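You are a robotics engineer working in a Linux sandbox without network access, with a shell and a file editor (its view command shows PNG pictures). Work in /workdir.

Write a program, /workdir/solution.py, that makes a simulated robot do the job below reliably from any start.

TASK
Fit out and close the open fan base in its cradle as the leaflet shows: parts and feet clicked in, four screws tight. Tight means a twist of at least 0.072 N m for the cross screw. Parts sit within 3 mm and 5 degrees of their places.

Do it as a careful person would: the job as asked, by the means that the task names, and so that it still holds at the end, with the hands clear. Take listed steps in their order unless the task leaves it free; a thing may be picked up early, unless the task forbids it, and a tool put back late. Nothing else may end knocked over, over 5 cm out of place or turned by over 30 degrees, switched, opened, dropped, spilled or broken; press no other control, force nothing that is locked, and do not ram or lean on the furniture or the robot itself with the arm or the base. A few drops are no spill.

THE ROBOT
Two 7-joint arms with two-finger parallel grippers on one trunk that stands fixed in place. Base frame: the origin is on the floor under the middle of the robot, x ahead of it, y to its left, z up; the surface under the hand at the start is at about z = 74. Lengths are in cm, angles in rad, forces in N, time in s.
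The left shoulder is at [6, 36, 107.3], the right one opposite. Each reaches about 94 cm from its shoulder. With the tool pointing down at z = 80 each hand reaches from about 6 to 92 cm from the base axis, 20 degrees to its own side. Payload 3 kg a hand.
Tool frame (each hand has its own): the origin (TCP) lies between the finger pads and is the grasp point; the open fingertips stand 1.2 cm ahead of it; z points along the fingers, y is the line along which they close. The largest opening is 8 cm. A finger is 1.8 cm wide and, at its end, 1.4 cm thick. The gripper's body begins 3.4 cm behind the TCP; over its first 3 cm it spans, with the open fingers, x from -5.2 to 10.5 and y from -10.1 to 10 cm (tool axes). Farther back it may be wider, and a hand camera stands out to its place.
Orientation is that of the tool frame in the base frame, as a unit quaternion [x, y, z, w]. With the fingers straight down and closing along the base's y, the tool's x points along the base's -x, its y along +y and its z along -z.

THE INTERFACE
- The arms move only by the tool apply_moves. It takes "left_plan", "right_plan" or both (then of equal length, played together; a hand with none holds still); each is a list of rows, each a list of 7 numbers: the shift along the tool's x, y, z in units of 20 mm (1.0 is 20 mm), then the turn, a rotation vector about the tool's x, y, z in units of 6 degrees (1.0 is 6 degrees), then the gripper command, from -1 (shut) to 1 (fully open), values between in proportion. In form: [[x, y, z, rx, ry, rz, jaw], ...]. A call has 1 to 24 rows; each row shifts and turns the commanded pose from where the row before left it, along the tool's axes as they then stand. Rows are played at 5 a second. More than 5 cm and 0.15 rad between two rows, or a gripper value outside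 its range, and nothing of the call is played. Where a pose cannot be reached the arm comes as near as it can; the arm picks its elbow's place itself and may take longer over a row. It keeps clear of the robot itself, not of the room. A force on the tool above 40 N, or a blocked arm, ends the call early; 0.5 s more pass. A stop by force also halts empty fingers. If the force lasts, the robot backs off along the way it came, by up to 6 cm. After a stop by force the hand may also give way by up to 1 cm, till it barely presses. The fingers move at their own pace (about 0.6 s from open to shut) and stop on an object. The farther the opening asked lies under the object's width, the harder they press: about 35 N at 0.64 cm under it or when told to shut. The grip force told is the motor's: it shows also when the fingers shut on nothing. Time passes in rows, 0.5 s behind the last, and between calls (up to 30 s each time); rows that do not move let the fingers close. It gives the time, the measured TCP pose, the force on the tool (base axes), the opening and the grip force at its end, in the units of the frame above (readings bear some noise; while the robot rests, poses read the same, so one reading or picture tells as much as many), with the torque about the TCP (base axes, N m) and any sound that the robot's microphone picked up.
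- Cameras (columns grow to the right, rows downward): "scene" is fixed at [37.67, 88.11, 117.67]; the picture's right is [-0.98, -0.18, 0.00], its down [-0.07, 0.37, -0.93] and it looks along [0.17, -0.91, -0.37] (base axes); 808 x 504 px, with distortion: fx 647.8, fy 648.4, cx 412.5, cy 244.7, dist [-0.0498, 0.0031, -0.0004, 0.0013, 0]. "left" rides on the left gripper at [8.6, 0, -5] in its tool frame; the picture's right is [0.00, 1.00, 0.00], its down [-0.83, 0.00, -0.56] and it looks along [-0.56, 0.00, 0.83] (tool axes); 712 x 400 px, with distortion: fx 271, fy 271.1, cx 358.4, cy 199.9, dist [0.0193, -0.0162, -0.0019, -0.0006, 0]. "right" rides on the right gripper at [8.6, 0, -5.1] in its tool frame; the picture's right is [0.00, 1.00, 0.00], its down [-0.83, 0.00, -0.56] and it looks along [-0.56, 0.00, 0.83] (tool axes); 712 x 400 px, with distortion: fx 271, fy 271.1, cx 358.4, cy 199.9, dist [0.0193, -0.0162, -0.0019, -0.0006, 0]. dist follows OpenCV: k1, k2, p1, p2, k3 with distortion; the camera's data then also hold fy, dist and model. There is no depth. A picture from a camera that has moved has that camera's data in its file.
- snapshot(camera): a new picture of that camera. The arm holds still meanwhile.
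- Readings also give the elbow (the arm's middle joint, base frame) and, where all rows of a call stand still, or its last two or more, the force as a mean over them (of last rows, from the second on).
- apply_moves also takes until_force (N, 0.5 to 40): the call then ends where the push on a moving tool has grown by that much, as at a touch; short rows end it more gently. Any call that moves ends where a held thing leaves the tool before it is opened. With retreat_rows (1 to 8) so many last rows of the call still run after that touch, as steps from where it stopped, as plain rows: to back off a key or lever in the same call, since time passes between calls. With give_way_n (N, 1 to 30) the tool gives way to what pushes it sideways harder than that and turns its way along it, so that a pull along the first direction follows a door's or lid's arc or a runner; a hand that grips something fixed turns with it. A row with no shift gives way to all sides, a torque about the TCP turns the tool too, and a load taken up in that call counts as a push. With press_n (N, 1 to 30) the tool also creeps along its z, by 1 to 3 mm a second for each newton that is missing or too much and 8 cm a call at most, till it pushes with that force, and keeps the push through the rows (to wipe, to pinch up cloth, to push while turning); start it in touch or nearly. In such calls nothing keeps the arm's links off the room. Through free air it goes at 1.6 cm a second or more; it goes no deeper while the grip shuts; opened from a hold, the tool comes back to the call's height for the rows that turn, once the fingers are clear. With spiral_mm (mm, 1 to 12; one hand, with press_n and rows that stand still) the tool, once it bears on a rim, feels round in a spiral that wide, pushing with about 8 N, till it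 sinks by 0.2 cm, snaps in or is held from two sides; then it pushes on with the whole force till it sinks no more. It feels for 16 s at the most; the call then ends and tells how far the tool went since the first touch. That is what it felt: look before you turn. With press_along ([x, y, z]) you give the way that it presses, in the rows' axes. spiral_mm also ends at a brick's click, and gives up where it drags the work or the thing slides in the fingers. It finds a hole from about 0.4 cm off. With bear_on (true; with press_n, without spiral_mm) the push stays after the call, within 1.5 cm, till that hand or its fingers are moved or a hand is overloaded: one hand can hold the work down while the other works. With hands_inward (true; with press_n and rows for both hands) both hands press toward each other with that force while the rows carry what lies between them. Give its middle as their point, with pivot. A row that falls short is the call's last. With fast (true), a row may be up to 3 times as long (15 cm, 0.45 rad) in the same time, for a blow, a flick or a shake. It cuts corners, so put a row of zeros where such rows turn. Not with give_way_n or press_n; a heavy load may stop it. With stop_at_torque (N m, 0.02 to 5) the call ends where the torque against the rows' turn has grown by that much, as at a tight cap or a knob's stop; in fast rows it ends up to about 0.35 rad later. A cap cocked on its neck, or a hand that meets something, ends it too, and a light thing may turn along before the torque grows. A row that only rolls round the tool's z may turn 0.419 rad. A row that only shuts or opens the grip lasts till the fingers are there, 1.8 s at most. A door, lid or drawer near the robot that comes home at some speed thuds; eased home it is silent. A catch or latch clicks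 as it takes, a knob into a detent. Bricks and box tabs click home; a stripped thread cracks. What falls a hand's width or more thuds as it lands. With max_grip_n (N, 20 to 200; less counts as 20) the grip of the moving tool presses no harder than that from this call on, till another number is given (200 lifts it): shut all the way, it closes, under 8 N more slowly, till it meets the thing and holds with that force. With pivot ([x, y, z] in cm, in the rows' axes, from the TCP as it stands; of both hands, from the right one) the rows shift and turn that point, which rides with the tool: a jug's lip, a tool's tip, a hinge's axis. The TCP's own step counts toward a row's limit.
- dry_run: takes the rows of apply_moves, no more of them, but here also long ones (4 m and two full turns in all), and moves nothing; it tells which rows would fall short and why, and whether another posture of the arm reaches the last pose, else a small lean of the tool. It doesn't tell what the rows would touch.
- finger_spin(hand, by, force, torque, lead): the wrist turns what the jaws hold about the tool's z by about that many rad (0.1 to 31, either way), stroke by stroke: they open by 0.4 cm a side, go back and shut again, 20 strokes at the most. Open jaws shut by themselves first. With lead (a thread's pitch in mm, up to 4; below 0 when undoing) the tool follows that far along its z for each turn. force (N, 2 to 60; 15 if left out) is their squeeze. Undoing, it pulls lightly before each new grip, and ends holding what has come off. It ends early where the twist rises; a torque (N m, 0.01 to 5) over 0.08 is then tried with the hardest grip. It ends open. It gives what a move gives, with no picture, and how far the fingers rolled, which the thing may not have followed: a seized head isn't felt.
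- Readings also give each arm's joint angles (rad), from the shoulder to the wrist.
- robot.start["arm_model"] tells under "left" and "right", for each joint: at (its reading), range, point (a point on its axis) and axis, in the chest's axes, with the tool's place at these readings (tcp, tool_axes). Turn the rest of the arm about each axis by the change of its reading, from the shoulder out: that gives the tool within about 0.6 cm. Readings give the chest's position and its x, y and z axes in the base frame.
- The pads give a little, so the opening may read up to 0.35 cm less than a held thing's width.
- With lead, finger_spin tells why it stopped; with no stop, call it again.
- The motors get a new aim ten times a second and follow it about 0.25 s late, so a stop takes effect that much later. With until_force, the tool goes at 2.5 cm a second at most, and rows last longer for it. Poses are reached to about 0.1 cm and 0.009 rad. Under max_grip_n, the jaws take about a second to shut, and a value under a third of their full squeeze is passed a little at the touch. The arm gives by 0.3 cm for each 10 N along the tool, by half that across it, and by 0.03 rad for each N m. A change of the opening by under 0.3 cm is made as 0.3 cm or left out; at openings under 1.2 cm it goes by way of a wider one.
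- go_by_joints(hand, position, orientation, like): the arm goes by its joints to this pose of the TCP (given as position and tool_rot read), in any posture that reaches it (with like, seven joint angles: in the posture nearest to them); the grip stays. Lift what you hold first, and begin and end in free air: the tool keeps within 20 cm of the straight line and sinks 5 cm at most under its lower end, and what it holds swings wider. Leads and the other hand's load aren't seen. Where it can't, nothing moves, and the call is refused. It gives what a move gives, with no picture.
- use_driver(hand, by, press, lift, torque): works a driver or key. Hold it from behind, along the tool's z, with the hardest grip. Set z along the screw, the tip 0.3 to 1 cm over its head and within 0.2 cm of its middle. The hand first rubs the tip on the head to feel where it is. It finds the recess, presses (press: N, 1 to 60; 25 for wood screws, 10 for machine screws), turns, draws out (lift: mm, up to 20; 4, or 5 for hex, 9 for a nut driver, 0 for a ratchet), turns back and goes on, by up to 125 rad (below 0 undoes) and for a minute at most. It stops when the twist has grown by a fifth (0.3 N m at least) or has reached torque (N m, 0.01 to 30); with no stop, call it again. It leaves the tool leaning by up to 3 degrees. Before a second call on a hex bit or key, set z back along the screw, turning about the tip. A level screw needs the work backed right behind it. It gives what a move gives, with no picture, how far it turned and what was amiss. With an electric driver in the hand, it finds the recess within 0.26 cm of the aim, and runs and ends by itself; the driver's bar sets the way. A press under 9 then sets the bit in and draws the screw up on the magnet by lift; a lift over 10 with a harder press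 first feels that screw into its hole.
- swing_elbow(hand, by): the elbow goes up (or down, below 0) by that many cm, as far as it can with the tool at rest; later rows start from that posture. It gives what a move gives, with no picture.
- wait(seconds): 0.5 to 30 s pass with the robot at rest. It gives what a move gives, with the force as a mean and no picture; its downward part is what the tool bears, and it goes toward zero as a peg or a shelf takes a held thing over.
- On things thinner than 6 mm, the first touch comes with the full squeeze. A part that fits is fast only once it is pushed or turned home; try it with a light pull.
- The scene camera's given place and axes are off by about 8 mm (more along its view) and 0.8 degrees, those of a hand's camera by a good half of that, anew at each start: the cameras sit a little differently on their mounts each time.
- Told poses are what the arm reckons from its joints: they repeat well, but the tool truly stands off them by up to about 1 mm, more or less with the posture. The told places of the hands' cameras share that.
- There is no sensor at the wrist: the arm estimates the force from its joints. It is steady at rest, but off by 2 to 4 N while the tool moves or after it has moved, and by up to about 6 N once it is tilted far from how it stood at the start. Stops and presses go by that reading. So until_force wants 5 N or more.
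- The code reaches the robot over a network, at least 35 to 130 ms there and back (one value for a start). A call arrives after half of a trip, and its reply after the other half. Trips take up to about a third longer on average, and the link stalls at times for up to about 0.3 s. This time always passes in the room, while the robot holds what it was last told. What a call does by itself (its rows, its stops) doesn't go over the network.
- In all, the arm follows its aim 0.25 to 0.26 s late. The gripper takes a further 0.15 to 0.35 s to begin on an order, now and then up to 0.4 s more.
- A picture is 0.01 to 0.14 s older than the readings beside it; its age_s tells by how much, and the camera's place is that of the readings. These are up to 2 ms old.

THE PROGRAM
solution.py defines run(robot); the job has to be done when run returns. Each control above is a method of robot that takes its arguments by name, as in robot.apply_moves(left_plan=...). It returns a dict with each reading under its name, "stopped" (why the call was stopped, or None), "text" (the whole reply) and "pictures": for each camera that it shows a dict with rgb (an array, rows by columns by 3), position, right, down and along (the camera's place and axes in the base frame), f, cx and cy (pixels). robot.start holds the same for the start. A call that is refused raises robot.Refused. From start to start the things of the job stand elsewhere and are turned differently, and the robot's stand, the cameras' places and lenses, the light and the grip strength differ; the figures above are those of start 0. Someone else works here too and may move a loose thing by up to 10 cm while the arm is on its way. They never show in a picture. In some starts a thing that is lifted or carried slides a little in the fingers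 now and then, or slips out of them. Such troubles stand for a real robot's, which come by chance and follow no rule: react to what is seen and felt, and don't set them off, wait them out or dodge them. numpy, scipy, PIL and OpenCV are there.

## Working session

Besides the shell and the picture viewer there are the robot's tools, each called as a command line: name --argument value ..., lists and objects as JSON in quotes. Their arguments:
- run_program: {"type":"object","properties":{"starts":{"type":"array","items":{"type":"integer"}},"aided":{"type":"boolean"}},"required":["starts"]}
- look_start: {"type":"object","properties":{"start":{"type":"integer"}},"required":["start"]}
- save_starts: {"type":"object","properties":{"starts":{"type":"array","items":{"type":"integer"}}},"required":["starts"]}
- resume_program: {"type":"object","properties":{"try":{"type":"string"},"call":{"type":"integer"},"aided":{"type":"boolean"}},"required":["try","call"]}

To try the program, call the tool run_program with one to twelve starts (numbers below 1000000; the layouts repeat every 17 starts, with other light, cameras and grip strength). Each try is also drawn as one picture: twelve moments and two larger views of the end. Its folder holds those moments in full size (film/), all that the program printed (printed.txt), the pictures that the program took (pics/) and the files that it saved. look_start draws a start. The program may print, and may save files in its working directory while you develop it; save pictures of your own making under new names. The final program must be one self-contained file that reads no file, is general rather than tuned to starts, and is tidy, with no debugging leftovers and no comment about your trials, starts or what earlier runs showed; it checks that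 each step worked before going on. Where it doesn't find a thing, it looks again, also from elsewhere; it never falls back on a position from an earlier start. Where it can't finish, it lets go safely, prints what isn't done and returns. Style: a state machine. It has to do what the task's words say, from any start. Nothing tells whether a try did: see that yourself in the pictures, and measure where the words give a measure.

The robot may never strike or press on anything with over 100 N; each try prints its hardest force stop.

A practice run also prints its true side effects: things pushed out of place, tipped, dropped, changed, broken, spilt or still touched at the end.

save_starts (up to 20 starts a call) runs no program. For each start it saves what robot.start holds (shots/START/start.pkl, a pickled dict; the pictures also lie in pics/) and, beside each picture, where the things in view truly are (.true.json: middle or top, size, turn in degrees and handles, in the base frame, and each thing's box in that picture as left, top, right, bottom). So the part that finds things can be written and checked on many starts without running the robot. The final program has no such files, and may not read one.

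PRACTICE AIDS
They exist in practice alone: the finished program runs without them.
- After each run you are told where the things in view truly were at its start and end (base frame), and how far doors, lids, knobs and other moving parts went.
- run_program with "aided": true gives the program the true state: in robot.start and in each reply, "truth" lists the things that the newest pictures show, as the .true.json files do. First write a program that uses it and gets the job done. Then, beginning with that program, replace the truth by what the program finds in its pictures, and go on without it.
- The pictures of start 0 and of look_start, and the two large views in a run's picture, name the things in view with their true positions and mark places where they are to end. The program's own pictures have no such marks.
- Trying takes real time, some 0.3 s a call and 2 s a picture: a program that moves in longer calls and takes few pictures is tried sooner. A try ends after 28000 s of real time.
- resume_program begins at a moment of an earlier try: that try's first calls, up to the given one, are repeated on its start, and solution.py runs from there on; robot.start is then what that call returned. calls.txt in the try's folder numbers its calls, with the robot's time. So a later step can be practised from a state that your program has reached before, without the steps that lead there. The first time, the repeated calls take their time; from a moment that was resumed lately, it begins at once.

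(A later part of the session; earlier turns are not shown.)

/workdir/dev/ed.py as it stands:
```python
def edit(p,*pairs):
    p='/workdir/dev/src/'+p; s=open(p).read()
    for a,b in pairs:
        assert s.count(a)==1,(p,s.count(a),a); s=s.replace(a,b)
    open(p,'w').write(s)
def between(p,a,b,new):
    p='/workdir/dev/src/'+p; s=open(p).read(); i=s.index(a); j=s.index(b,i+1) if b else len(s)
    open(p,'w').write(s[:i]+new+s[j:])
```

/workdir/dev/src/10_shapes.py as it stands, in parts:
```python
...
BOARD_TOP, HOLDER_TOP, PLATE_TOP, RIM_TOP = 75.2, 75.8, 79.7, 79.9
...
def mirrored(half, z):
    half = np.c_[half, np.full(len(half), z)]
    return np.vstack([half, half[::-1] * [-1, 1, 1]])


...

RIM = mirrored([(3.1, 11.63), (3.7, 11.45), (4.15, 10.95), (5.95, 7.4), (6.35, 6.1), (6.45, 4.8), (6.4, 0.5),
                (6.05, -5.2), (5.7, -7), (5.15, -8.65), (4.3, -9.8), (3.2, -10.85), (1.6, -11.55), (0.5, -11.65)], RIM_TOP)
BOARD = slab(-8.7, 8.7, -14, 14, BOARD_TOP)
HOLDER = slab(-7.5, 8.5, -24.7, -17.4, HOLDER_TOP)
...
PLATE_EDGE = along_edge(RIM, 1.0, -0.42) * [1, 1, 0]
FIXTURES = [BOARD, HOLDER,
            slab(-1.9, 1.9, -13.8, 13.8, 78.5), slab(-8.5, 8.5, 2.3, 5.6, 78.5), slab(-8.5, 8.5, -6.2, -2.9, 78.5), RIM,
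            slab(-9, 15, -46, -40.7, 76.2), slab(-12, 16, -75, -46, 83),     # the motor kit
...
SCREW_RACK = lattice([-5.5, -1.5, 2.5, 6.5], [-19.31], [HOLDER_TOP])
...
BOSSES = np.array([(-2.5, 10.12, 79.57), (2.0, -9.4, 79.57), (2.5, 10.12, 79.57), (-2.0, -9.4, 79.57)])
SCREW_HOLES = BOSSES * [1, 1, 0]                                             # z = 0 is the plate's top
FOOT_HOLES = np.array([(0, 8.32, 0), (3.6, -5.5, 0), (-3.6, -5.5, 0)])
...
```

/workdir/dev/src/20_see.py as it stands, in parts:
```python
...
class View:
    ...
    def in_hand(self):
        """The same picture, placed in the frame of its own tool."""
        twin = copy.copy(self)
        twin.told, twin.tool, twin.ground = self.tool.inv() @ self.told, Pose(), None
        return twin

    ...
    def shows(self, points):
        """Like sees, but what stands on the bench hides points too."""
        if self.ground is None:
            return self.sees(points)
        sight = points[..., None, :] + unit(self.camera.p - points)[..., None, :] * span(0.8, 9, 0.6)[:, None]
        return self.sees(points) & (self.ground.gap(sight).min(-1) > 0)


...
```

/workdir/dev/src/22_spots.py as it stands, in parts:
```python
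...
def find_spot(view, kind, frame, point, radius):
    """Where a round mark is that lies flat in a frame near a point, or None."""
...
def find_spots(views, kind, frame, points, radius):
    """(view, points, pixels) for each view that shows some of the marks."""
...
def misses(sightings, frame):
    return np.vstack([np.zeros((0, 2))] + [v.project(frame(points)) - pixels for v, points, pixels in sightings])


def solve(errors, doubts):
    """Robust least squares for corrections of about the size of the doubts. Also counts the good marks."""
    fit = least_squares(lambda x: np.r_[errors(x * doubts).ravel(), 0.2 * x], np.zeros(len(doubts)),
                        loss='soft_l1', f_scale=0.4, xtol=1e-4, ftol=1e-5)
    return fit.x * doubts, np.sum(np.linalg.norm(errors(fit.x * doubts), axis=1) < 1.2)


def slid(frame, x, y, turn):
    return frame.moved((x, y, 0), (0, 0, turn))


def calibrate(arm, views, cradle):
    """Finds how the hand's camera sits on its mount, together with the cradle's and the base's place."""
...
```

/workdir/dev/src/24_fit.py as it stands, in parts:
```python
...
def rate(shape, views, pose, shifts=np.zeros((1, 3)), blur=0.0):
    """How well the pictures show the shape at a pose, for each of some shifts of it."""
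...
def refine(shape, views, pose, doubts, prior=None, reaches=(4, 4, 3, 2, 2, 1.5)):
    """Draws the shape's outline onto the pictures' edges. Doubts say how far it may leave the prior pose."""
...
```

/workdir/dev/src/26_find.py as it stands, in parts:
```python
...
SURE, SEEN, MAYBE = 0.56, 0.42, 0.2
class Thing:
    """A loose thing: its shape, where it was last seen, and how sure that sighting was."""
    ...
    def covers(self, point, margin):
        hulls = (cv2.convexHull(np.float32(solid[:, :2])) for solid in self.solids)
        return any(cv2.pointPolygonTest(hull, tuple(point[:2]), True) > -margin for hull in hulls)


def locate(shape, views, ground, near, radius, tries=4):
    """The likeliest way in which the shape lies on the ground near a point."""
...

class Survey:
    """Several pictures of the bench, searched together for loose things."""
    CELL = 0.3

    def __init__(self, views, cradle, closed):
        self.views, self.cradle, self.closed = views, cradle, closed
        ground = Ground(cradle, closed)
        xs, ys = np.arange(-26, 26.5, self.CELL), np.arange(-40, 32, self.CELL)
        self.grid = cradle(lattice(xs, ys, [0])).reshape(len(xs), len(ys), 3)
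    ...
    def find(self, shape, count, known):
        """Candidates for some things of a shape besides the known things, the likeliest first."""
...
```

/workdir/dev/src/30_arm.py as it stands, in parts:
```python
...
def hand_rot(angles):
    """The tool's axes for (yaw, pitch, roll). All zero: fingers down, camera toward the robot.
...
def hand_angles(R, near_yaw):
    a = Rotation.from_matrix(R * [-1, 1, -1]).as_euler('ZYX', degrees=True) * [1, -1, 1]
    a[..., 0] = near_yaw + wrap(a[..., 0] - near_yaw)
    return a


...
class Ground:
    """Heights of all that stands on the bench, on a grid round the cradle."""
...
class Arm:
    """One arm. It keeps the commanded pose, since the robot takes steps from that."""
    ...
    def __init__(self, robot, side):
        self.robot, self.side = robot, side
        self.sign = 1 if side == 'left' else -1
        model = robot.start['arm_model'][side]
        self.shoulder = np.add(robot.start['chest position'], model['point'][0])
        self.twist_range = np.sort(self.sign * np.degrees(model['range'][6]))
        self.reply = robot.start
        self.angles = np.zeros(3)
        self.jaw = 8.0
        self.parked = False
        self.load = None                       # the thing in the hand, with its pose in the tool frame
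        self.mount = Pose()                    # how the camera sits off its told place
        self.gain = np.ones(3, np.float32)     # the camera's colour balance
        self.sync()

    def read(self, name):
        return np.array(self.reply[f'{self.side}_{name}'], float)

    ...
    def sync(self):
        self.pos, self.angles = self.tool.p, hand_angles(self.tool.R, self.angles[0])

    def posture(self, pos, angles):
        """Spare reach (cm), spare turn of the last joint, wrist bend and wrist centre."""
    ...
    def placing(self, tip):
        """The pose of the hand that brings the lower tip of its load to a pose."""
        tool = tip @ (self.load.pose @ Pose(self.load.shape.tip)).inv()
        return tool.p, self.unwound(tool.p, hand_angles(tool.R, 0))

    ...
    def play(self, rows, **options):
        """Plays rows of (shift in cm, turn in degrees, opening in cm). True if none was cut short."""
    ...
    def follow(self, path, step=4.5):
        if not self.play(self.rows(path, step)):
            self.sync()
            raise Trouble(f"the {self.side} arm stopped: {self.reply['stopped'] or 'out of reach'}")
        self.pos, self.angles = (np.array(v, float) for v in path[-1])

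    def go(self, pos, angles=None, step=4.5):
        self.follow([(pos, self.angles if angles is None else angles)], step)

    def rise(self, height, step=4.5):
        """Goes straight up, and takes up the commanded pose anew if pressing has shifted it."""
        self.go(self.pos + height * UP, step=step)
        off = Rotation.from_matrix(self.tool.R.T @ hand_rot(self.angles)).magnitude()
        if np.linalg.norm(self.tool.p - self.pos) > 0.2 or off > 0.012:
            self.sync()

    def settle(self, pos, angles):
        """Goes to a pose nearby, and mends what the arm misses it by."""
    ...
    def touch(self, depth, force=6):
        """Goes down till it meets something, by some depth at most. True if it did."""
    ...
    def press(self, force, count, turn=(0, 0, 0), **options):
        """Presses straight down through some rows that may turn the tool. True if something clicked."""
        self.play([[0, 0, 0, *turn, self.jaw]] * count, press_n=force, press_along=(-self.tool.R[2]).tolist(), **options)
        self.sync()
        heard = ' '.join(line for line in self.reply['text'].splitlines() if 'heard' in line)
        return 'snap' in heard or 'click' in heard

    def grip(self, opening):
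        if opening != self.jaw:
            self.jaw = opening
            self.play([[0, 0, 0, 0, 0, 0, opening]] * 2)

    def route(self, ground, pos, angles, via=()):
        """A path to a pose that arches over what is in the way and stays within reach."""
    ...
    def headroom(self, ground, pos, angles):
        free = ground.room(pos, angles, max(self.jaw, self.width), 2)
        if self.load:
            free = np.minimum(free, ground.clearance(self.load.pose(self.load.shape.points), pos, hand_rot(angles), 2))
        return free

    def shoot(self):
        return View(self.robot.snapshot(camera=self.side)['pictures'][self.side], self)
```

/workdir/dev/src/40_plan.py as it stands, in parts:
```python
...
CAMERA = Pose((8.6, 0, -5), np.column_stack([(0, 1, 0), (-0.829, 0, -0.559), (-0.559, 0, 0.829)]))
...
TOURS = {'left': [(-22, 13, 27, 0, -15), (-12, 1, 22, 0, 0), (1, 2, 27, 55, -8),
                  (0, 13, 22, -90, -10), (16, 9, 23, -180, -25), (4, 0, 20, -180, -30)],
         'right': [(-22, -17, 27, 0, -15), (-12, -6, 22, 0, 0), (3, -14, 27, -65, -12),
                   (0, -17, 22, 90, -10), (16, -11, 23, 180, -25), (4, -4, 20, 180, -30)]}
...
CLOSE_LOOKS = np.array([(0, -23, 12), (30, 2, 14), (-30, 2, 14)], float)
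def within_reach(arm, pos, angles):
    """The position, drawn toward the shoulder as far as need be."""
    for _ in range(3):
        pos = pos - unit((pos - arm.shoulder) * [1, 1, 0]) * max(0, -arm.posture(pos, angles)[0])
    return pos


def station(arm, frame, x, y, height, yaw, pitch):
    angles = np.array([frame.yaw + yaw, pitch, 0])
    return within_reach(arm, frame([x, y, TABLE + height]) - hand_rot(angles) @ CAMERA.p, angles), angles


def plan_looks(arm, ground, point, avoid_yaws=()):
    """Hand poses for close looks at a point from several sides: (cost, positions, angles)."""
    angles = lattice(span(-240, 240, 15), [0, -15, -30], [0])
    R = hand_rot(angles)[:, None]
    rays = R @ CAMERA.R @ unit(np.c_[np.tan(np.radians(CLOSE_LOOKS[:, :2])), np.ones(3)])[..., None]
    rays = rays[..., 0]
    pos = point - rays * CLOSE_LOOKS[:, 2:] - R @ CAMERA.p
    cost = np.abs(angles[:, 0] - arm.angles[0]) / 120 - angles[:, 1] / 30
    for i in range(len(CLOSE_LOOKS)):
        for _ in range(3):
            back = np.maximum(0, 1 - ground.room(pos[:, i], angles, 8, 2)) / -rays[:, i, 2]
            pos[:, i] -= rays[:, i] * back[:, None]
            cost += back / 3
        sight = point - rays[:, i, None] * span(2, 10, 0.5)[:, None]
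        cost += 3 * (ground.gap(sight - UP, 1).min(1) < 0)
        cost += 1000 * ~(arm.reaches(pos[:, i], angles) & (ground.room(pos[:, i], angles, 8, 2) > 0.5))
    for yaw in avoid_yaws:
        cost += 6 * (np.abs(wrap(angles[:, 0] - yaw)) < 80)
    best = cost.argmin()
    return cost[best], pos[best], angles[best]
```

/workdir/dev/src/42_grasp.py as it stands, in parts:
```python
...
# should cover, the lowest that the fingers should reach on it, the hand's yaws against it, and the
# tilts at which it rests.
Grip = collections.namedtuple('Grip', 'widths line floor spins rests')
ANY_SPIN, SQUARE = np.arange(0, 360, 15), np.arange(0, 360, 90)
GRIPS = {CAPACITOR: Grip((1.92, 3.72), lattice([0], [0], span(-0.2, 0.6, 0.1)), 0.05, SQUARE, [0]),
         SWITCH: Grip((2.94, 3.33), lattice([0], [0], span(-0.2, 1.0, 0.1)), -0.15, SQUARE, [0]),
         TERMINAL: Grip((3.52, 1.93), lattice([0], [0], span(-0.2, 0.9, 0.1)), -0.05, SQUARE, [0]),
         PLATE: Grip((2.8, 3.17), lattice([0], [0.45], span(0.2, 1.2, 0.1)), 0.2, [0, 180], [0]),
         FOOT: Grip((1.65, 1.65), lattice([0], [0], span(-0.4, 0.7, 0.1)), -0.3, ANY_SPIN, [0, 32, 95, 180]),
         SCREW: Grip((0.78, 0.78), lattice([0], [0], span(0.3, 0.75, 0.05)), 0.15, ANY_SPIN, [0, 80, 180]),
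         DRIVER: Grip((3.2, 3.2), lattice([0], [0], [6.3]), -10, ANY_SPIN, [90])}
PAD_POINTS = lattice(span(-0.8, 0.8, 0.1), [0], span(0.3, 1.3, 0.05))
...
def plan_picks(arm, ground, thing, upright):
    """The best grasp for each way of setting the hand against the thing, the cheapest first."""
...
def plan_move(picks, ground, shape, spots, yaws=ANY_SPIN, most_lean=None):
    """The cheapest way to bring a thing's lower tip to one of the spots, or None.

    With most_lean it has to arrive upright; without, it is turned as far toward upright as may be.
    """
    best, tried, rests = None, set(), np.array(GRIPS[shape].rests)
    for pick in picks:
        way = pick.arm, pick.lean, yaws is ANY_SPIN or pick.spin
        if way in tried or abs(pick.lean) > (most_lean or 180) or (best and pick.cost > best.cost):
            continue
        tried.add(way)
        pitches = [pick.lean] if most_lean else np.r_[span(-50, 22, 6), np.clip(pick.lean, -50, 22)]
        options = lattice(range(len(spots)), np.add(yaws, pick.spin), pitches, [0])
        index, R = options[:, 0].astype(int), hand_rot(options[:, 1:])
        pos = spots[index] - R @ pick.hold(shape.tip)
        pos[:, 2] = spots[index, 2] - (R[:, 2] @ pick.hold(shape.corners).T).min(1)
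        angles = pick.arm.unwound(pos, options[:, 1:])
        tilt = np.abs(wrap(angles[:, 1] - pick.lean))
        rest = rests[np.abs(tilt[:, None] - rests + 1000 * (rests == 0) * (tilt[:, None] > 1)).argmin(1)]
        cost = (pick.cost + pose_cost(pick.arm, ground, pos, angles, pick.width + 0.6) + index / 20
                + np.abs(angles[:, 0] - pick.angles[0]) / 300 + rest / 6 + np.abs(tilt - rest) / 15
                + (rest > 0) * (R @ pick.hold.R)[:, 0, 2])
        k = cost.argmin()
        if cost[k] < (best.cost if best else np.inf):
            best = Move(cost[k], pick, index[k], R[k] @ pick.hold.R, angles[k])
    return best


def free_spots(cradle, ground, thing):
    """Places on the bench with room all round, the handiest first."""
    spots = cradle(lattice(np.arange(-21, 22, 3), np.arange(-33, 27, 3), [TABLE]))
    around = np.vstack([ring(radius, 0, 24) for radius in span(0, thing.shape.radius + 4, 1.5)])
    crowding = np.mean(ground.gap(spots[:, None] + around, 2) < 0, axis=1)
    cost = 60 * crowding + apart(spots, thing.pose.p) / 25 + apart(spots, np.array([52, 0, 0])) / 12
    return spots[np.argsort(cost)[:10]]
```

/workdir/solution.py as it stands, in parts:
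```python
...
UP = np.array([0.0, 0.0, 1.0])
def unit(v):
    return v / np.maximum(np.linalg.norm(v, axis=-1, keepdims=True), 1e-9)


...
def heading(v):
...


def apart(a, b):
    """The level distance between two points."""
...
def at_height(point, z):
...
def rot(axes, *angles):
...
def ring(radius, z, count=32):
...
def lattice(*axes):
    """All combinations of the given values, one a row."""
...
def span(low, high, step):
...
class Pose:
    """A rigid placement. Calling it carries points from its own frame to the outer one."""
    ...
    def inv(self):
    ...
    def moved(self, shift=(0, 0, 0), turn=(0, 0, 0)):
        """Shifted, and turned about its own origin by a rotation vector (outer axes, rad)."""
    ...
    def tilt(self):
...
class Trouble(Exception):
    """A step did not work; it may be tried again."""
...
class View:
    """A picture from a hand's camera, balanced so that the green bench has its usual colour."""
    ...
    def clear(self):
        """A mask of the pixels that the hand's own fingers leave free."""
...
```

```bash
cd /workdir/dev && python - <<'EOF'
from ed import *
edit('42_grasp.py',("[0, 32, 95, 180]","{1: 0, 44: 32, 125: 95, 180: 180}"),("[0, 80, 180]","{1: 0, 150: 80, 180: 180}"),("ANY_SPIN, [90])","ANY_SPIN, LEVEL)"),("[0, 180], [0])","[0, 180], LEVEL)"),
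("GRIPS = {","LEVEL = {1: 0, 180: 180}\nGRIPS = {"),("and the\n# tilts at which it rests.","and the\n# tilts at which it comes to rest when it is let go at up to some tilt."),
("    best, tried, rests = None, set(), np.array(GRIPS[shape].rests)\n","    best, tried = None, set()\n    bounds, rests = np.array(list(GRIPS[shape].rests.items())).T\n"),
("rests[np.abs(tilt[:, None] - rests + 1000 * (rests == 0) * (tilt[:, None] > 1)).argmin(1)]","rests[np.searchsorted(bounds, tilt)]"),
("rest / 6 + np.abs(tilt - rest) / 15","rest / 6 + np.abs(tilt - rest) / 15 + abs(pick.lean) / 60"))
s=open('src/10_shapes.py').read()
i=s.index("\nDOTS ="); marks=s[i:]; s=s[:i]
s=s.replace("RIM = mirrored(",marks.lstrip('\n')+"\nRIM = mirrored(").replace("FIXTURES = [BOARD, HOLDER,\n","FIXTURES = [BOARD, HOLDER, *(hole + ring(0.5, -0.6) for hole in SCREW_RACK),\n")
open('src/10_shapes.py','w').write(s)
edit('30_arm.py',("        self.parked = False\n","        self.parked = False\n        self.cradle = None                     # the cradle's place as this arm reckons it\n        self.pick = None                       # its last grasp\n"))
edit('40_plan.py',("def plan_looks(arm, ground, point, avoid_yaws=()):",'''def sight_line(angles, right, down):
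    """The direction in which the camera sees what stands so many degrees off the picture's middle."""
    return hand_rot(angles) @ CAMERA.R @ unit(np.r_[np.tan(np.radians([right, down])), 1])


def plan_looks(arm, ground, point, zoom, avoid_yaws):'''),
('''    R = hand_rot(angles)[:, None]
    rays = R @ CAMERA.R @ unit(np.c_[np.tan(np.radians(CLOSE_LOOKS[:, :2])), np.ones(3)])[..., None]
    rays = rays[..., 0]
    pos = point - rays * CLOSE_LOOKS[:, 2:] - R @ CAMERA.p
    cost = np.abs(angles[:, 0] - arm.angles[0]) / 120 - angles[:, 1] / 30
''','''    rays = np.stack([sight_line(angles, right, down) for right, down, _ in CLOSE_LOOKS], axis=1)
    pos = point - rays * CLOSE_LOOKS[:, 2:] * zoom - hand_rot(angles)[:, None] @ CAMERA.p
    cost = np.abs(angles[:, 0] - arm.angles[0]) / 120 - angles[:, 1] / 30 + 1.5 * arm.parked
'''),("    return cost[best], pos[best], angles[best]","    return cost[best], arm, pos[best], angles[best]"),("(cost, positions, angles)","(cost, arm, positions, angles)"))
edit('26_find.py',("class Survey:",'''def recheck(shape, views, pose, doubts):
    """The shape near a pose where it is expected; doubts in cm and degrees."""
    shifts = lattice(*(span(-2 * d, 2 * d, 0.1) if d > 0.05 else [0] for d in doubts[:3]))
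    start = pose.moved(shifts[rate(shape, views, pose, shifts, 1.0).argmax()])
    pose = refine(shape, views, start, doubts, pose, reaches=(3, 2, 2, 1.5))
    return Thing(shape, pose, rate(shape, views, pose)[0])


def follow_load(load, view):
    """How a thing sits in the fingers now. A slide is believed only where it fits clearly better."""
    shape, views = load.shape, [view.in_hand()]
    stayed = recheck(shape, views, load.pose, (0.08, 0.08, 0.01, 0.2, 0.3, 0.3))
    shifts = lattice(span(-0.8, 0.8, 0.1), [0], span(-0.8, 0.8, 0.1))
    guesses = []
    for pitch in span(-12, 12, 4 if shape.radius < 5 else 1):
        pose = Pose(R=rot('Y', pitch)) @ stayed.pose
        scores = rate(shape, views, pose, shifts, 1.0)
        guesses.append((scores.max() - abs(pitch) / 500, pose.moved(shifts[scores.argmax()])))
    poses = [refine(shape, views, pose, (0.3, 0.05, 0.3, 0.2, 4, 0.3), reaches=(3, 2, 2, 1.5))
             for _, pose in sorted(guesses, key=lambda guess: -guess[0])[:3]]
    slid_to = max((Thing(shape, pose, rate(shape, views, pose)[0]) for pose in poses), key=lambda thing: thing.score)
    return slid_to if slid_to.score > stayed.score + 0.07 else stayed


class Survey:'''))
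EOF
cat > src/50_hands.py <<'EOF'


# ---------------------------------------------------------------------------------- handling

class Missing(Trouble):
    """A thing is not where it was last seen."""


class Bench:
    """What is known of the bench, and the ways of looking at and handling the things on it."""

    def __init__(self, robot):
        self.arms = [Arm(robot, 'left'), Arm(robot, 'right')]
        self.cradle = self.base = None
        self.things = []                       # loose on the bench
        self.fitted = []                       # in the base, with poses in its frame
        self.maps = {}

    def count(self, shape):
        return sum(thing.shape is shape for thing in self.fitted)

    def ground(self, things=None):
        things = self.things if things is None else things
        key = self.cradle, self.base, len(self.fitted), *(thing.pose for thing in things)
        if key not in self.maps:
            solids = [s for thing in things for s in thing.solids]
            solids += [self.base(s) for thing in self.fitted for s in thing.solids]
            self.maps = dict(list(self.maps.items())[-3:])
            self.maps[key] = Ground(self.cradle, self.count(PLATE), solids)
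        return self.maps[key]

    def ground_round(self, thing):
        return self.ground([other for other in self.things if other is not thing])

    def park(self, arm):
        if not arm.parked:
            arm.follow(arm.route(self.ground(), np.array([38.0, 50 * arm.sign, 108]), np.zeros(3)))
            arm.parked = True

    def travel(self, arm, pos, angles):
        """Only one arm is over the bench at a time."""
        self.park(self.arms[arm is self.arms[0]])
        arm.parked = False
        arm.follow(arm.route(self.ground(), pos, angles))

    def look(self, arm, pos, angles):
        if not arm.load:
            arm.grip(8.0)
        self.travel(arm, pos, angles)
        return arm.shoot()

    def look_down_at(self, arm, point, angles, distance):
        pos = within_reach(arm, point - sight_line(angles, 0, -15) * distance - hand_rot(angles) @ CAMERA.p, angles)
        return self.look(arm, pos + UP * max(0, 1 - arm.headroom(self.ground(), pos, angles)), angles)

    def inspect(self, thing):
        """Measures a thing from close by, from a second side if need be. False if it is not there."""
        shape, yaws = thing.shape, []
        ground = self.ground_round(thing)
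        support = self.ground([other for other in self.things if other.shape is PLATE and other is not thing])
        for _ in range(2):
            plans = [plan_looks(arm, ground, thing.pose.p, 1 if shape.radius < 5 else 1.7, yaws) for arm in self.arms]
            cost, arm, stations, angles = min(plans, key=lambda plan: plan[0])
            if cost > 500:
                break
            yaws.append(angles[0])
            views = [self.look(arm, pos, angles) for pos in stations]
            for view in views:
                view.ground = ground
            seen = locate(shape, views, support, thing.pose.p, 0.7 + 0.1 * shape.width, tries=8)
            if seen.score > SEEN:
                level = seen.pose.tilt < (6 if shape in (SCREW, FOOT) else 20)
                thing.pose = Pose(seen.pose.p, rot('Z', seen.pose.yaw)) if level else seen.pose
                return True
            if seen.score < 0.27:
                break
        return False

    def measure_base(self, arm, angles):
        """The base has play in its cradle: finds it anew by its bosses, with the hand turned as given."""
        for distance in (10.5, 14):
            ends = sorted(self.base([(0, 10, RIM_TOP), (0, -9.5, RIM_TOP)]), key=lambda end: apart(end, arm.pos))
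            views = [self.look_down_at(arm, end, angles, distance) for end in ends]
            bosses = find_spots(views, 'boss', self.base, BOSSES, 0.9)
            change, good = solve(lambda x: misses(bosses, slid(self.base, *x[:3]).moved(x[3] * UP)),
                                 np.array([0.5, 0.5, 0.04, 0.03]))
            if good >= 3:
                self.base = slid(self.base, *change[:3])
                return
        raise Trouble('the bosses of the base were not seen')

    def fetch(self, shape):
        """The handiest loose thing of a shape, freshly measured."""
        arm = min(self.arms, key=lambda arm: arm.parked)
        things = [thing for thing in self.things if thing.shape is shape]
        if not things:
            raise Missing(f'no {shape.name} was found')
        return self.confirm(min(things, key=lambda thing: thing.pose.tilt + apart(thing.pose.p, arm.shoulder)))

    def confirm(self, thing):
        if not self.inspect(thing):
            raise Missing(f'the {thing.shape.name} is not where it was')
        return thing

    def plan(self, thing, spots, yaws=ANY_SPIN, most_lean=None, arms=None):
        ground = self.ground_round(thing)
        upright = bool(most_lean) or thing.pose.tilt < 6
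        picks = [pick for arm in arms or self.arms for pick in plan_picks(arm, ground, thing, upright)]
        return plan_move(sorted(picks, key=lambda pick: pick.cost), ground, thing.shape, np.array(spots), yaws, most_lean)

    def take(self, thing, pick):
        arm, shape, pose = pick.arm, thing.shape, thing.pose
        arm.grip(pick.opening)
        self.travel(arm, pick.pos + 2.5 * UP, pick.angles)
        view = arm.shoot()
        view.ground = self.ground_round(thing)
        if view.shows(pose(shape.points)).mean() > 0.6:
            seen = recheck(shape, [view], pose, (0.12, 0.12, 0.01, 0.05, 0.05, 0.5))
            if seen.score < 0.25:
                raise Missing(f'the {shape.name} is not where it was')
            pose = seen.pose if seen.score > SEEN else pose
        tool = pose @ pick.hold.inv()
        arm.settle(tool.p + 2.5 * UP, hand_angles(tool.R, pick.angles[0]))
        if arm.touch(2.5, force=8) and arm.pos[2] > tool.p[2] + 0.3:
            raise Missing(f'the fingers met something on their way to the {shape.name}')
        off = tool.R.T @ (tool.p - arm.tool.p)
        arm.grip(0.0)
        if abs(arm.width - pick.width) > 0.15 + 0.06 * pick.width:
            arm.grip(pick.opening)
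            raise Missing(f'the fingers did not get hold of the {shape.name}')
        self.things.remove(thing)
        arm.pick, arm.load = pick, Thing(shape, pick.hold.moved(off * [1, 0, 1]), 1.0)
        arm.rise(1.5, step=0.5)

    def release(self, arm, spare=0.6):
        """Opens the hand and lifts it clear. Gives the thing as it stood at that moment."""
        thing = Thing(arm.load.shape, arm.tool @ arm.load.pose, 1.0)
        arm.load = None
        arm.grip(max(arm.width + spare, 1.4))
        arm.rise(2.5, step=1.0)
        return thing

    def offer(self, arm, mouth, depth, mark=None, nudge=(0, 0, 0)):
        """Lowers the load's tip into an opening till it touches. Gives how deep it went.

        The mouth is the tip's pose at the opening's top; where a mark shows the opening, it is corrected.
        """
        pos, angles = arm.placing(mouth)
        self.travel(arm, pos + 0.5 * UP + hand_rot(angles) @ [-0.55, 0, -0.7], angles)
        view = arm.shoot()
        if arm.width < arm.pick.width - 0.45:
            raise Missing(f'the {arm.load.shape.name} has left the fingers')
        arm.load = follow_load(arm.load, view)
        hole = find_spot(view, mark, Pose(), mouth.p, 0.7) if mark else None
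        if hole is not None:
            mouth.p = hole
        pos, angles = arm.placing(mouth)
        arm.settle(pos + 0.35 * UP + rot('Z', angles[0]) @ nudge, angles)
        arm.touch(depth + 0.9)
        return mouth.p[2] - arm.tip[2]

    def insert(self, arm, find_mouth, depth, mark=None, press=None):
        """Puts the load into an opening: till it is in by more than half the depth, or till it clicks."""
        for nudge in [(0, 0, 0)] * 2 + list(ring(0.12, 0, 4)[[0, 2, 1, 3]]) + list(ring(0.22, 0, 2)):
            sunk = self.offer(arm, find_mouth(), depth, mark, nudge)
            if arm.press(press, 8) if press and sunk > depth - 0.45 else not press and sunk > 0.55 * depth:
                return self.release(arm)
            arm.load.pose = arm.load.pose.moved(arm.tool.R[2] * sunk)
            arm.rise(1.6)
        raise Trouble(f'the {arm.load.shape.name} did not go in')

    def set_down(self, arm, pos, angles):
        self.travel(arm, pos + 1.5 * UP, angles)
        arm.touch(2.3)
        self.things.append(self.release(arm))

    def shift(self, thing):
        """Moves a thing to where it is out of the way and easier to take, and turns it toward upright."""
        if thing.shape is SCREW and not Thing(thing.shape, thing.pose, 0).pose.p[2] > 99:
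            rack = [hole for hole in SCREW_RACK
                    if all(apart(self.cradle(hole), other.pose.p) > 2.5 for other in self.things)]
            in_rack = apart(self.cradle(SCREW_RACK), thing.pose.p).min() < 0.5
            move = rack and not in_rack and self.plan(thing, self.cradle(rack) - 0.35 * UP, most_lean=66)
            if move:
                arm = move.pick.arm
                self.take(thing, move.pick)
                mouth = Pose(arm.cradle(rack[move.spot]), move.turn)
                self.things.append(self.insert(arm, lambda: mouth, 0.45, 'hole'))
                return
        spots = free_spots(self.cradle, self.ground_round(thing), thing)
        move = self.plan(thing, spots)
        if move:
            arm = move.pick.arm
            self.take(thing, move.pick)
            lift = (thing.shape.tip - thing.shape.corners) @ move.turn[2]
            tip = Pose(spots[move.spot] + lift.max() * UP, move.turn)
            self.offer(arm, tip, 0.0)
            self.things.append(self.release(arm))
            return
        near = [other for other in self.things if other is not thing and other.shape.radius < 5
                and apart(other.pose.p, thing.pose.p) < 10]
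        if not near:
            raise Trouble(f'no hand can take the {thing.shape.name}')
        self.blocker = min(near, key=lambda other: apart(other.pose.p, thing.pose.p))
EOF
cat > src/60_job.py <<'EOF'


# ---------------------------------------------------------------------------------- the job

STOCK = {PLATE: 1, DRIVER: 1, CAPACITOR: 1, TERMINAL: 1, SWITCH: 1, FOOT: 3, SCREW: 4}
# The parts in the leaflet's order: the mouth of each pocket, and the yaws at which the part may sit.
POCKETS = {CAPACITOR: ((0, 5.6, 77.8), [0]), SWITCH: ((0, -0.4, 77.8), [0, 180]), TERMINAL: ((0, -5.9, 77.8), [0, 180])}


class Job(Bench):
    """The state machine. Each state does one step and checks it; next_state reads off what is left."""

    def __init__(self, robot):
        super().__init__(robot)
        self.first_views = [View(robot.start['pictures'][arm.side], arm) for arm in self.arms]
        self.surveys = 0
        self.surveyed = False
        self.blocker = None
        self.screws = ['out'] * len(SCREW_HOLES)             # then 'loose', 'down' and 'tight'
        self.given_up = set()

    def next_state(self):
        driving = any(arm.load and arm.load.shape is DRIVER for arm in self.arms)
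        if not self.cradle:
            return self.find_cradle
        if driving:
            return self.tighten if 'down' in self.screws and self.tighten not in self.given_up else self.return_driver
        if any(arm.load for arm in self.arms):
            return self.put_back
        if not self.surveyed:
            return self.survey
        if self.blocker:
            return self.make_room
        if not all(map(self.count, POCKETS)):
            return self.fit_part
        if not self.count(PLATE):
            return self.fit_plate
        if 'loose' in self.screws:
            return self.run_down
        if 'out' in self.screws:
            return self.set_screw
        if 'down' in self.screws:
            return self.take_driver
        if self.count(FOOT) < STOCK[FOOT]:
            return self.fit_foot
        return None

    def find_cradle(self):
        views = self.first_views or [arm.shoot() for arm in self.arms]
        self.first_views = None
        cradle, score = find_cradle(views)
        if score < 0.45:
            for arm in self.arms:
                arm.go(np.array([55.0, 16 * arm.sign, arm.pos[2] + 3]))
            raise Trouble('the cradle was not seen')
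        self.cradle = self.base = cradle

    def survey(self):
        """Both hands tour the bench, each time a little elsewhere; the first tour also calibrates the cameras."""
        aside = ring(2.5 * min(self.surveys, 1), 0, 5)[2 * self.surveys % 5]
        self.surveys += 1
        views = []
        for arm in sorted(self.arms[::-1], key=lambda arm: arm.parked):
            tour = [self.look(arm, *station(arm, self.cradle.moved(aside), *stop)) for stop in TOURS[arm.side]]
            if not arm.cradle:
                cradle, base, good = calibrate(arm, tour, self.cradle)
                if good < 25:
                    arm.mount = Pose()
                    raise Trouble(f'the {arm.side} camera did not make out the cradle')
                self.cradle, self.base, arm.cradle = cradle, base, cradle
            views += tour
        survey = Survey(views, self.cradle, self.count(PLATE))
        self.things, self.blocker = [], None
        for shape, total in STOCK.items():
            wanted = total - self.count(shape)
            for thing in survey.find(shape, wanted, self.things):
                if wanted and (thing.score > SURE or thing.score > MAYBE and self.inspect(thing)):
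                    self.things.append(thing)
                    wanted -= 1
        self.surveyed = True

    def make_room(self):
        thing, self.blocker = self.blocker, None
        self.shift(self.confirm(thing))

    def put_back(self):
        arm = next(arm for arm in self.arms if arm.load)
        self.set_down(arm, arm.pick.pos, arm.pick.angles)

    def fit_part(self):
        shape = next(shape for shape in POCKETS if not self.count(shape))
        mouth, yaws = POCKETS[shape]
        part = self.fetch(shape)
        move = self.plan(part, [self.base(mouth) - 0.8 * UP], yaws, most_lean=33)
        if not move:
            return self.shift(part)
        arm, turn = move.pick.arm, rot('Z', round(Pose(R=move.turn).yaw / 180) * 180)
        self.take(part, move.pick)

        def find_mouth():
            self.measure_base(arm, move.angles)
            return self.base @ Pose(mouth, turn)
        self.fitted.append(Thing(shape, self.base.inv() @ self.insert(arm, find_mouth, 0.7, press=25).pose, 1.0))

    def fit_plate(self):
        plate = next((thing for thing in self.things if thing.shape is PLATE), None)
        for thing in self.things:
            if plate and thing is not plate and any(plate.covers(p, 0.6) for p in thing.pose(thing.shape.corners)):
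                self.blocker = thing
                return
        plate = self.fetch(PLATE)
        move = self.plan(plate, [self.base(PLATE_TOP * UP)], [self.base.yaw], most_lean=33)
        if not move:
            return self.shift(plate)
        arm = move.pick.arm
        self.measure_base(arm, move.angles)
        self.take(plate, move.pick)
        mouth = self.base.moved(RIM_TOP * UP)
        for _ in range(4):
            sunk = self.offer(arm, mouth, 0.3)
            if sunk < 0.2:
                arm.press(10, 4, spiral_mm=3)
                sunk = RIM_TOP - arm.tip[2]
            if sunk > 0.2:
                break
            arm.rise(2.0)
        self.release(arm)
        self.fitted.append(Thing(PLATE, Pose(PLATE_TOP * UP), 1.0))
        self.measure_plate(arm, move.angles)

    def measure_plate(self, arm, angles):
        views = [self.look_down_at(arm, end, angles, 13) for end in self.base([(0, 7, RIM_TOP), (0, -7, RIM_TOP)])]
        seen = recheck(PLATE, views, self.base.moved(PLATE_TOP * UP), (0.3, 0.3, 0.1, 1.5, 1.5, 2))
        self.base = Pose.level(*seen.pose.p[:2], seen.pose.yaw)
        return seen

    def set_screw(self):
        holes = [i for i, stage in enumerate(self.screws) if stage == 'out']
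        mouths = self.base(SCREW_HOLES[holes] + PLATE_TOP * UP)
        screw = self.fetch(SCREW)
        move = self.plan(screw, mouths - 0.6 * UP, most_lean=30)
        if not move:
            return self.shift(screw)
        self.take(screw, move.pick)
        mouth = Pose(mouths[move.spot], move.turn)
        self.insert(move.pick.arm, lambda: mouth, 0.6, 'eye')
        self.base = self.base.moved(mouth.p - mouths[move.spot])
        self.fitted.append(Thing(SCREW, Pose(SCREW_HOLES[holes[move.spot]] + 79.9 * UP), 1.0))
        self.screws[holes[move.spot]] = 'loose'

    def run_down(self):
        """Spins a loose screw down with the fingertips, which ride just above the rim."""
        index = self.screws.index('loose')
        pose = self.base @ Pose(SCREW_HOLES[index] + 79.9 * UP)
        pos = at_height(pose.p, RIM_TOP + 3.7)
        arm = max(self.arms, key=lambda arm: min(arm.posture(pos, np.zeros(3))[0], 3) - arm.parked)
        arm.grip(1.8)
        self.travel(arm, pos, np.array([self.base.yaw, 0, 0]))
        seen = recheck(SCREW, [arm.shoot()], pose, (0.25, 0.25, 0.03, 2, 2, 0.1))
        head = seen.pose(0.5 * UP) if seen.score > 0.3 else pose.p
        arm.settle(at_height(head, RIM_TOP + 2.4), arm.angles)
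        arm.touch(1.8)
        rim = arm.tool.p[2]
        arm.settle(at_height(head, rim + 0.14), np.zeros(3))
        start = heading(pos - arm.shoulder) + arm.twist_range.mean() + 132
        arm.roll(arm.angles[0] - start)
        for _ in range(10):
            arm.grip(0.0)
            arm.roll(264)
            arm.grip(1.8)
            arm.roll(-264)
        arm.rise(1.2)
        arm.grip(0.0)
        arm.touch(1.6)
        height = arm.tool.p[2] - rim
        arm.rise(2.0)
        if height > 0.55:
            raise Trouble('a screw did not go down')
        self.screws[index] = 'down'

    def swivel(self, arm, spot, angles, pitch):
        """Stands the screwdriver on its tip and turns the hand about the pads to another pitch."""
        hold = arm.load.pose
        self.travel(arm, spot + 1.5 * UP - hand_rot(angles) @ hold(DRIVER.tip), angles)
        if not arm.touch(3.0):
            raise Trouble('the screwdriver did not meet the holder')
        arm.press(8, 3)
        turn = pitch - angles[1]
        calls = int(np.ceil(abs(turn) / 8))
        pads = Pose((0, 0, 0.3))
        for _ in range(calls):
            arm.press(8, 4, turn=(0, -turn / calls / 4, 0), pivot=pads.p.tolist())
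            arm.load.pose = pads @ Pose(R=rot('Y', turn / calls)) @ pads.inv() @ arm.load.pose
        arm.rise(3.0)

    def take_driver(self):
        driver = self.fetch(DRIVER)
        above = self.base(SCREW_HOLES + (PLATE_TOP + 20) * UP)
        arms = [arm for arm in self.arms if arm.posture(above, np.zeros(3))[0].min() > 0.5]
        spot = self.cradle([2.5, -21.2, HOLDER_TOP])
        move = self.plan(driver, [spot], most_lean=100, arms=arms)
        if not move:
            raise Trouble('no hand can take the screwdriver')
        self.take(driver, move.pick)
        self.stand = spot, move.angles
        self.swivel(move.pick.arm, spot, move.angles, 0)

    def tighten(self):
        arm = next(arm for arm in self.arms if arm.load)
        index = self.screws.index('down')
        screw = self.base @ Pose(SCREW_HOLES[index] + 79.42 * UP)
        angles = np.array([heading(screw.p - arm.shoulder) + arm.twist_range.mean() + 110, 0, 0])
        self.travel(arm, screw(2.8 * UP) - hand_rot(angles) @ arm.load.pose(DRIVER.tip), angles)
        view = arm.shoot()
        arm.load = follow_load(arm.load, view)
        arm.load = recheck(DRIVER, [view.in_hand()], arm.load.pose, (0.2, 0.2, 0.05, 2, 2, 0.1))
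        seen = recheck(SCREW, [view], screw, (0.25, 0.25, 0.01, 0.1, 0.1, 0.1))
        turn = rot('Z', Pose(R=hand_rot(angles) @ arm.load.pose.R).yaw)
        arm.settle(*arm.placing(Pose(seen.pose(1.9 * UP), turn)))
        arm.touch(2.0, force=5)
        moments, levels = [], []
        for _ in range(30):
            arm.press(9, 2, turn=-3 * arm.tool.R[2], pivot=arm.load.pose(DRIVER.tip).tolist())
            moments.append(arm.read('moment')[2])
            levels.append(arm.tip[2])
            if len(moments) > 5 and np.mean(moments[-3:]) - np.mean(moments[:-3]) > 0.3:
                self.screws[index] = 'tight'
                break
        arm.rise(3.0)
        if self.screws[index] != 'tight':
            raise Trouble('the screwdriver did not get a screw tight')

    def return_driver(self):
        arm = next(arm for arm in self.arms if arm.load)
        spot, angles = self.stand
        self.swivel(arm, spot, angles * [1, 0, 0], angles[1] - 8 * np.sign(angles[1]))
        self.travel(arm, arm.pick.pos + 5 * UP, arm.pick.angles)
        arm.touch(6.0)
        self.things.append(self.release(arm, 1.2))

    def fit_foot(self):
        holes = [hole for hole in FOOT_HOLES if not any(t.shape is FOOT and apart(t.pose.p, hole) < 1 for t in self.fitted)]
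        mouths = self.base(holes + PLATE_TOP * UP)
        foot = self.fetch(FOOT)
        move = self.plan(foot, mouths - 0.4 * UP, most_lean=24)
        if not move:
            return self.shift(foot)
        self.take(foot, move.pick)
        mouth = Pose(mouths[move.spot], move.turn)
        self.insert(move.pick.arm, lambda: mouth, 0.25, 'eye', press=25)
        self.base = self.base.moved(mouth.p - mouths[move.spot])
        self.fitted.append(Thing(FOOT, Pose(holes[move.spot] + 80.4 * UP), 1.0))

    def recover(self, trouble):
        for arm in self.arms:
            if arm.load and arm.width < arm.pick.width - 0.45:
                arm.load, self.surveyed = None, False
            if not arm.parked:
                arm.sync()
                arm.rise(2.0)
        if isinstance(trouble, Missing):
            self.surveyed = False

    def run(self):
        failures = collections.Counter()
        for _ in range(90):
            state = self.next_state()
            if state is None or state in self.given_up:
                break
            try:
                self.step(state)
            except (Trouble, self.arms[0].robot.Refused) as trouble:
                print(f'{state.__name__}: {trouble}')
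                failures[state] += 1
                if failures[state] >= 4:
                    self.given_up.add(state)
                self.recover(trouble)
        for arm in self.arms:
            self.park(arm)

    def step(self, state):
        state()


def run(robot):
    Job(robot).run()
EOF
python - <<'EOF'
from ed import *
edit('30_arm.py',("    def grip(self, opening):",'''    def roll(self, turn):
        """Turns the upright hand about its own axis, clockwise as seen from above."""
        count = int(abs(turn) / 22.1) + 1
        if not self.play([[0, 0, 0, 0, 0, turn / count, self.jaw]] * count):
            self.sync()
            raise Trouble(f'the {self.side} wrist stopped')
        self.angles = self.angles - [turn, 0, 0]

    def grip(self, opening):'''))
edit('50_hands.py',(" and not Thing(thing.shape, thing.pose, 0).pose.p[2] > 99",""))
EOF
cat > rec.py <<'EOF'


# ---- dev recorder
import pickle as _pk, sys as _sys, time as _time, traceback as _tb
np.set_printoptions(precision=2,suppress=True,linewidth=200)
_LOG=[]; _F=[None]; _J=[None]; _N=[0]; _T=[0.]
def log(*a):
    if _F[0] is None: _F[0]=open('log.txt','w')
    print('%d t%.0f'%(_N[0],_T[0]),*['%.2f'%x if isinstance(x,float) else x for x in a],file=_F[0],flush=True)
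def ps(p): return '%s r%s'%(p.p,Rotation.from_matrix(p.R).as_euler('ZYX',degrees=True).round(1))
def hs(p): return '%s z%s'%(p.p,np.degrees([np.arctan2(p.R[0,2],-p.R[2,2]),p.R[1,2]]).round(1))
def wrapm(cls,name,after,before=None):
    f=cls[name] if isinstance(cls,dict) else getattr(cls,name)
    def g(*a,**k):
        if before: before(*a,**k)
        r=f(*a,**k)
        if after: after(r,*a,**k)
        return r
    g.__name__=name
    if isinstance(cls,dict): cls[name]=g
    else: setattr(cls,name,g)
def _shot(v,self):
    _N[0]+=1; v.n=_N[0]
    fr=_sys._getframe(2); names=[]
    while fr: names.append(fr.f_code.co_name); fr=fr.f_back
    J=_J[0]
    _LOG.append(dict(n=_N[0],side=self.side,tag=[n for n in names if n not in('g','<listcomp>','look')][:3],reply={k:x for k,x in self.reply.items() if k not in('pictures','text','arm_model','truth')},mount=np.r_[self.mount.p,Rotation.from_matrix(self.mount.R).as_rotvec()],told=v.told.p,jaw=self.jaw,
        load=self.load and (self.load.shape.name,self.load.pose.p,self.load.pose.R),base=J and J.base and (J.base.p,J.base.R),cradle=J and J.cradle and (J.cradle.p,J.cradle.R)))
    _pk.dump(_LOG,open('views.pkl','wb'))
wrapm(Arm,'shoot',_shot)
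def _played(r,self,rows,**o):
    _N[0]+=-(-len(rows)//24); _T[0]=self.reply['t']
    h=[l for l in self.reply['text'].splitlines() if 'heard' in l or 'since the first' in l]
    if h or (not r and 'until_force' not in o): log('  !',h,self.reply['stopped'],'' if r or self.reply['stopped'] else self.reply['text'][-300:])
wrapm(Arm,'play',_played)
st=lambda a:'%s tcp %s tip %s F%s M%s w%.2f'%(a.side[0],a.tool.p,a.load and a.tip,a.read('force').round(1),a.read('moment'),a.width)
wrapm(Arm,'touch',lambda r,a,*x,**k:log('  touch',r,st(a)))
wrapm(Arm,'press',lambda r,a,*x,**k:log('  press',r,st(a)))
wrapm(Arm,'settle',lambda r,a,p,an:log('  settle',a.tool.p,'err',a.tool.p-p,np.round(an,1)))
wrapm(Arm,'roll',lambda r,a,t:t>0 and log('  roll',st(a)))
wrapm(Bench,'inspect',lambda r,b,t:log(' inspect',t.shape.name,r,ps(t.pose),'tilt %.0f'%t.pose.tilt))
wrapm(Bench,'measure_base',lambda r,b,*a:log(' base',ps(b.base)))
wrapm(Bench,'plan',lambda m,b,t,*a,**k:log(' plan',m and '%s cost %.1f lean %d spin %d pick %s %s open %.1f hold %s -> spot %d %s'%(m.pick.arm.side,m.cost,m.pick.lean,m.pick.spin,m.pick.pos,m.pick.angles.round(),m.pick.opening,m.pick.hold.p,m.spot,m.angles.round())))
wrapm(Bench,'take',lambda r,b,t,p:log(' took',t.shape.name,p.arm.width,hs(p.arm.load.pose)))
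wrapm(Bench,'offer',lambda r,b,a,m,*x,**k:log(' offer',m.p,'sunk',float(r)))
G_=globals()
def _who(): return _sys._getframe(3).f_code.co_name
wrapm(G_,'locate',lambda r,s,v,*a,**k:k and log('  locate',[x.n for x in v],float(r.score)))
wrapm(G_,'recheck',lambda r,s,v,p,*a,**k:log('  recheck',_who(),[x.n for x in v],s.name,float(r.score),'d',r.pose.p-p.p,ps(r.pose)))
wrapm(G_,'follow_load',lambda r,l,v,*a,**k:log('  load',float(r.score),hs(l.pose),'->',hs(r.pose),'SLID' if np.linalg.norm(r.pose.p-l.pose.p)>.2 else ''))
wrapm(G_,'find_spot',lambda r,v,k,f,p,rad:_who() in('offer',) and log('  spot',v.n,k,None if r is None else r-f(p)))
wrapm(Survey,'find',lambda r,s,sh,n,k:n and log(' found',sh.name,n,[(round(float(t.score),2),t.pose.p.round(1).tolist()) for t in r[:n+2]]))
_SH={s.name:s for s in STOCK}
class _P(_pk.Pickler):
    def persistent_id(s,o):
        if isinstance(o,Shape): return ('s',o.name)
        if isinstance(o,Arm): return ('a',o.side)
        if isinstance(o,Pose): return ('p',o.p.tolist(),o.R.tolist())
        if isinstance(o,Thing): return ('t',id(o),dict(o.__dict__))
        if isinstance(o,Pick): return ('k',tuple(o))
        if isinstance(o,Move): return ('m',tuple(o))
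def _state(J,state):
    _J[0]=J; log('STATE',state.__name__,'cpu %.0f'%_time.process_time())
    d={k:v for k,v in J.__dict__.items() if k not in('arms','maps','first_views','given_up','robot')}
    _P(open('state%d.pkl'%_N[0],'wb')).dump((d,[{k:v for k,v in a.__dict__.items() if k not in('robot','reply')} for a in J.arms]))
wrapm(Job,'step',None,_state)
wrapm(Job,'recover',None,lambda J,t:log('TROUBLE',t))
RESUME=None
def run(robot):
    try:
        if RESUME:
            import base64,io
            J=Job.__new__(Job); Bench.__init__(J,robot); J.first_views=None; J.given_up=set(); memo={}
            class U(_pk.Unpickler):
                def persistent_load(s,i):
                    if i[0]=='t':
                        t=memo.setdefault(i[1],Thing.__new__(Thing)); t.__dict__.update(i[2]); return t
                    return _SH[i[1]] if i[0]=='s' else J.arms[i[1]=='right'] if i[0]=='a' else Pose(i[1],np.array(i[2])) if i[0]=='p' else (Pick if i[0]=='k' else Move)(*i[1])
            d,A=U(io.BytesIO(base64.b64decode(RESUME[1]))).load(); J.__dict__.update(d); _N[0]=RESUME[0]
            for a,x in zip(J.arms,A): a.__dict__.update(x)
        else: J=Job(robot)
        J.run(); log('END',[t.shape.name for t in J.fitted],J.screws); print('END',len(J.fitted),J.screws,'t %.0f'%_T[0])
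    except Exception: log(_tb.format_exc()); print(_tb.format_exc()[-600:])
EOF
cat > mk.sh <<'EOF'
#!/bin/bash
# mk.sh [final | RUNDIR CALL]
cd /workdir/dev
if [ "$1" = final ]; then cat src/*.py > ../solution.py; exit; fi
cat src/*.py rec.py > ../solution.py
if [ -n "$2" ]; then echo "RESUME=($2,'$(base64 -w0 ../runs/$1/state$2.pkl)')" >> ../solution.py; fi
python -c "exec(open('/workdir/solution.py').read())"
EOF
chmod +x mk.sh; ./mk.sh; python -m pyflakes ../solution.py 2>&1 | head; wc -l src/*
```

```text
python3.13: No module named pyflakes
   98 src/00_head.py
   48 src/10_shapes.py
   85 src/12_models.py
  176 src/20_see.py
   66 src/22_spots.py
   55 src/24_fit.py
  105 src/26_find.py
  261 src/30_arm.py
   51 src/40_plan.py
  108 src/42_grasp.py
  204 src/50_hands.py
  286 src/60_job.py
 1543 total
```

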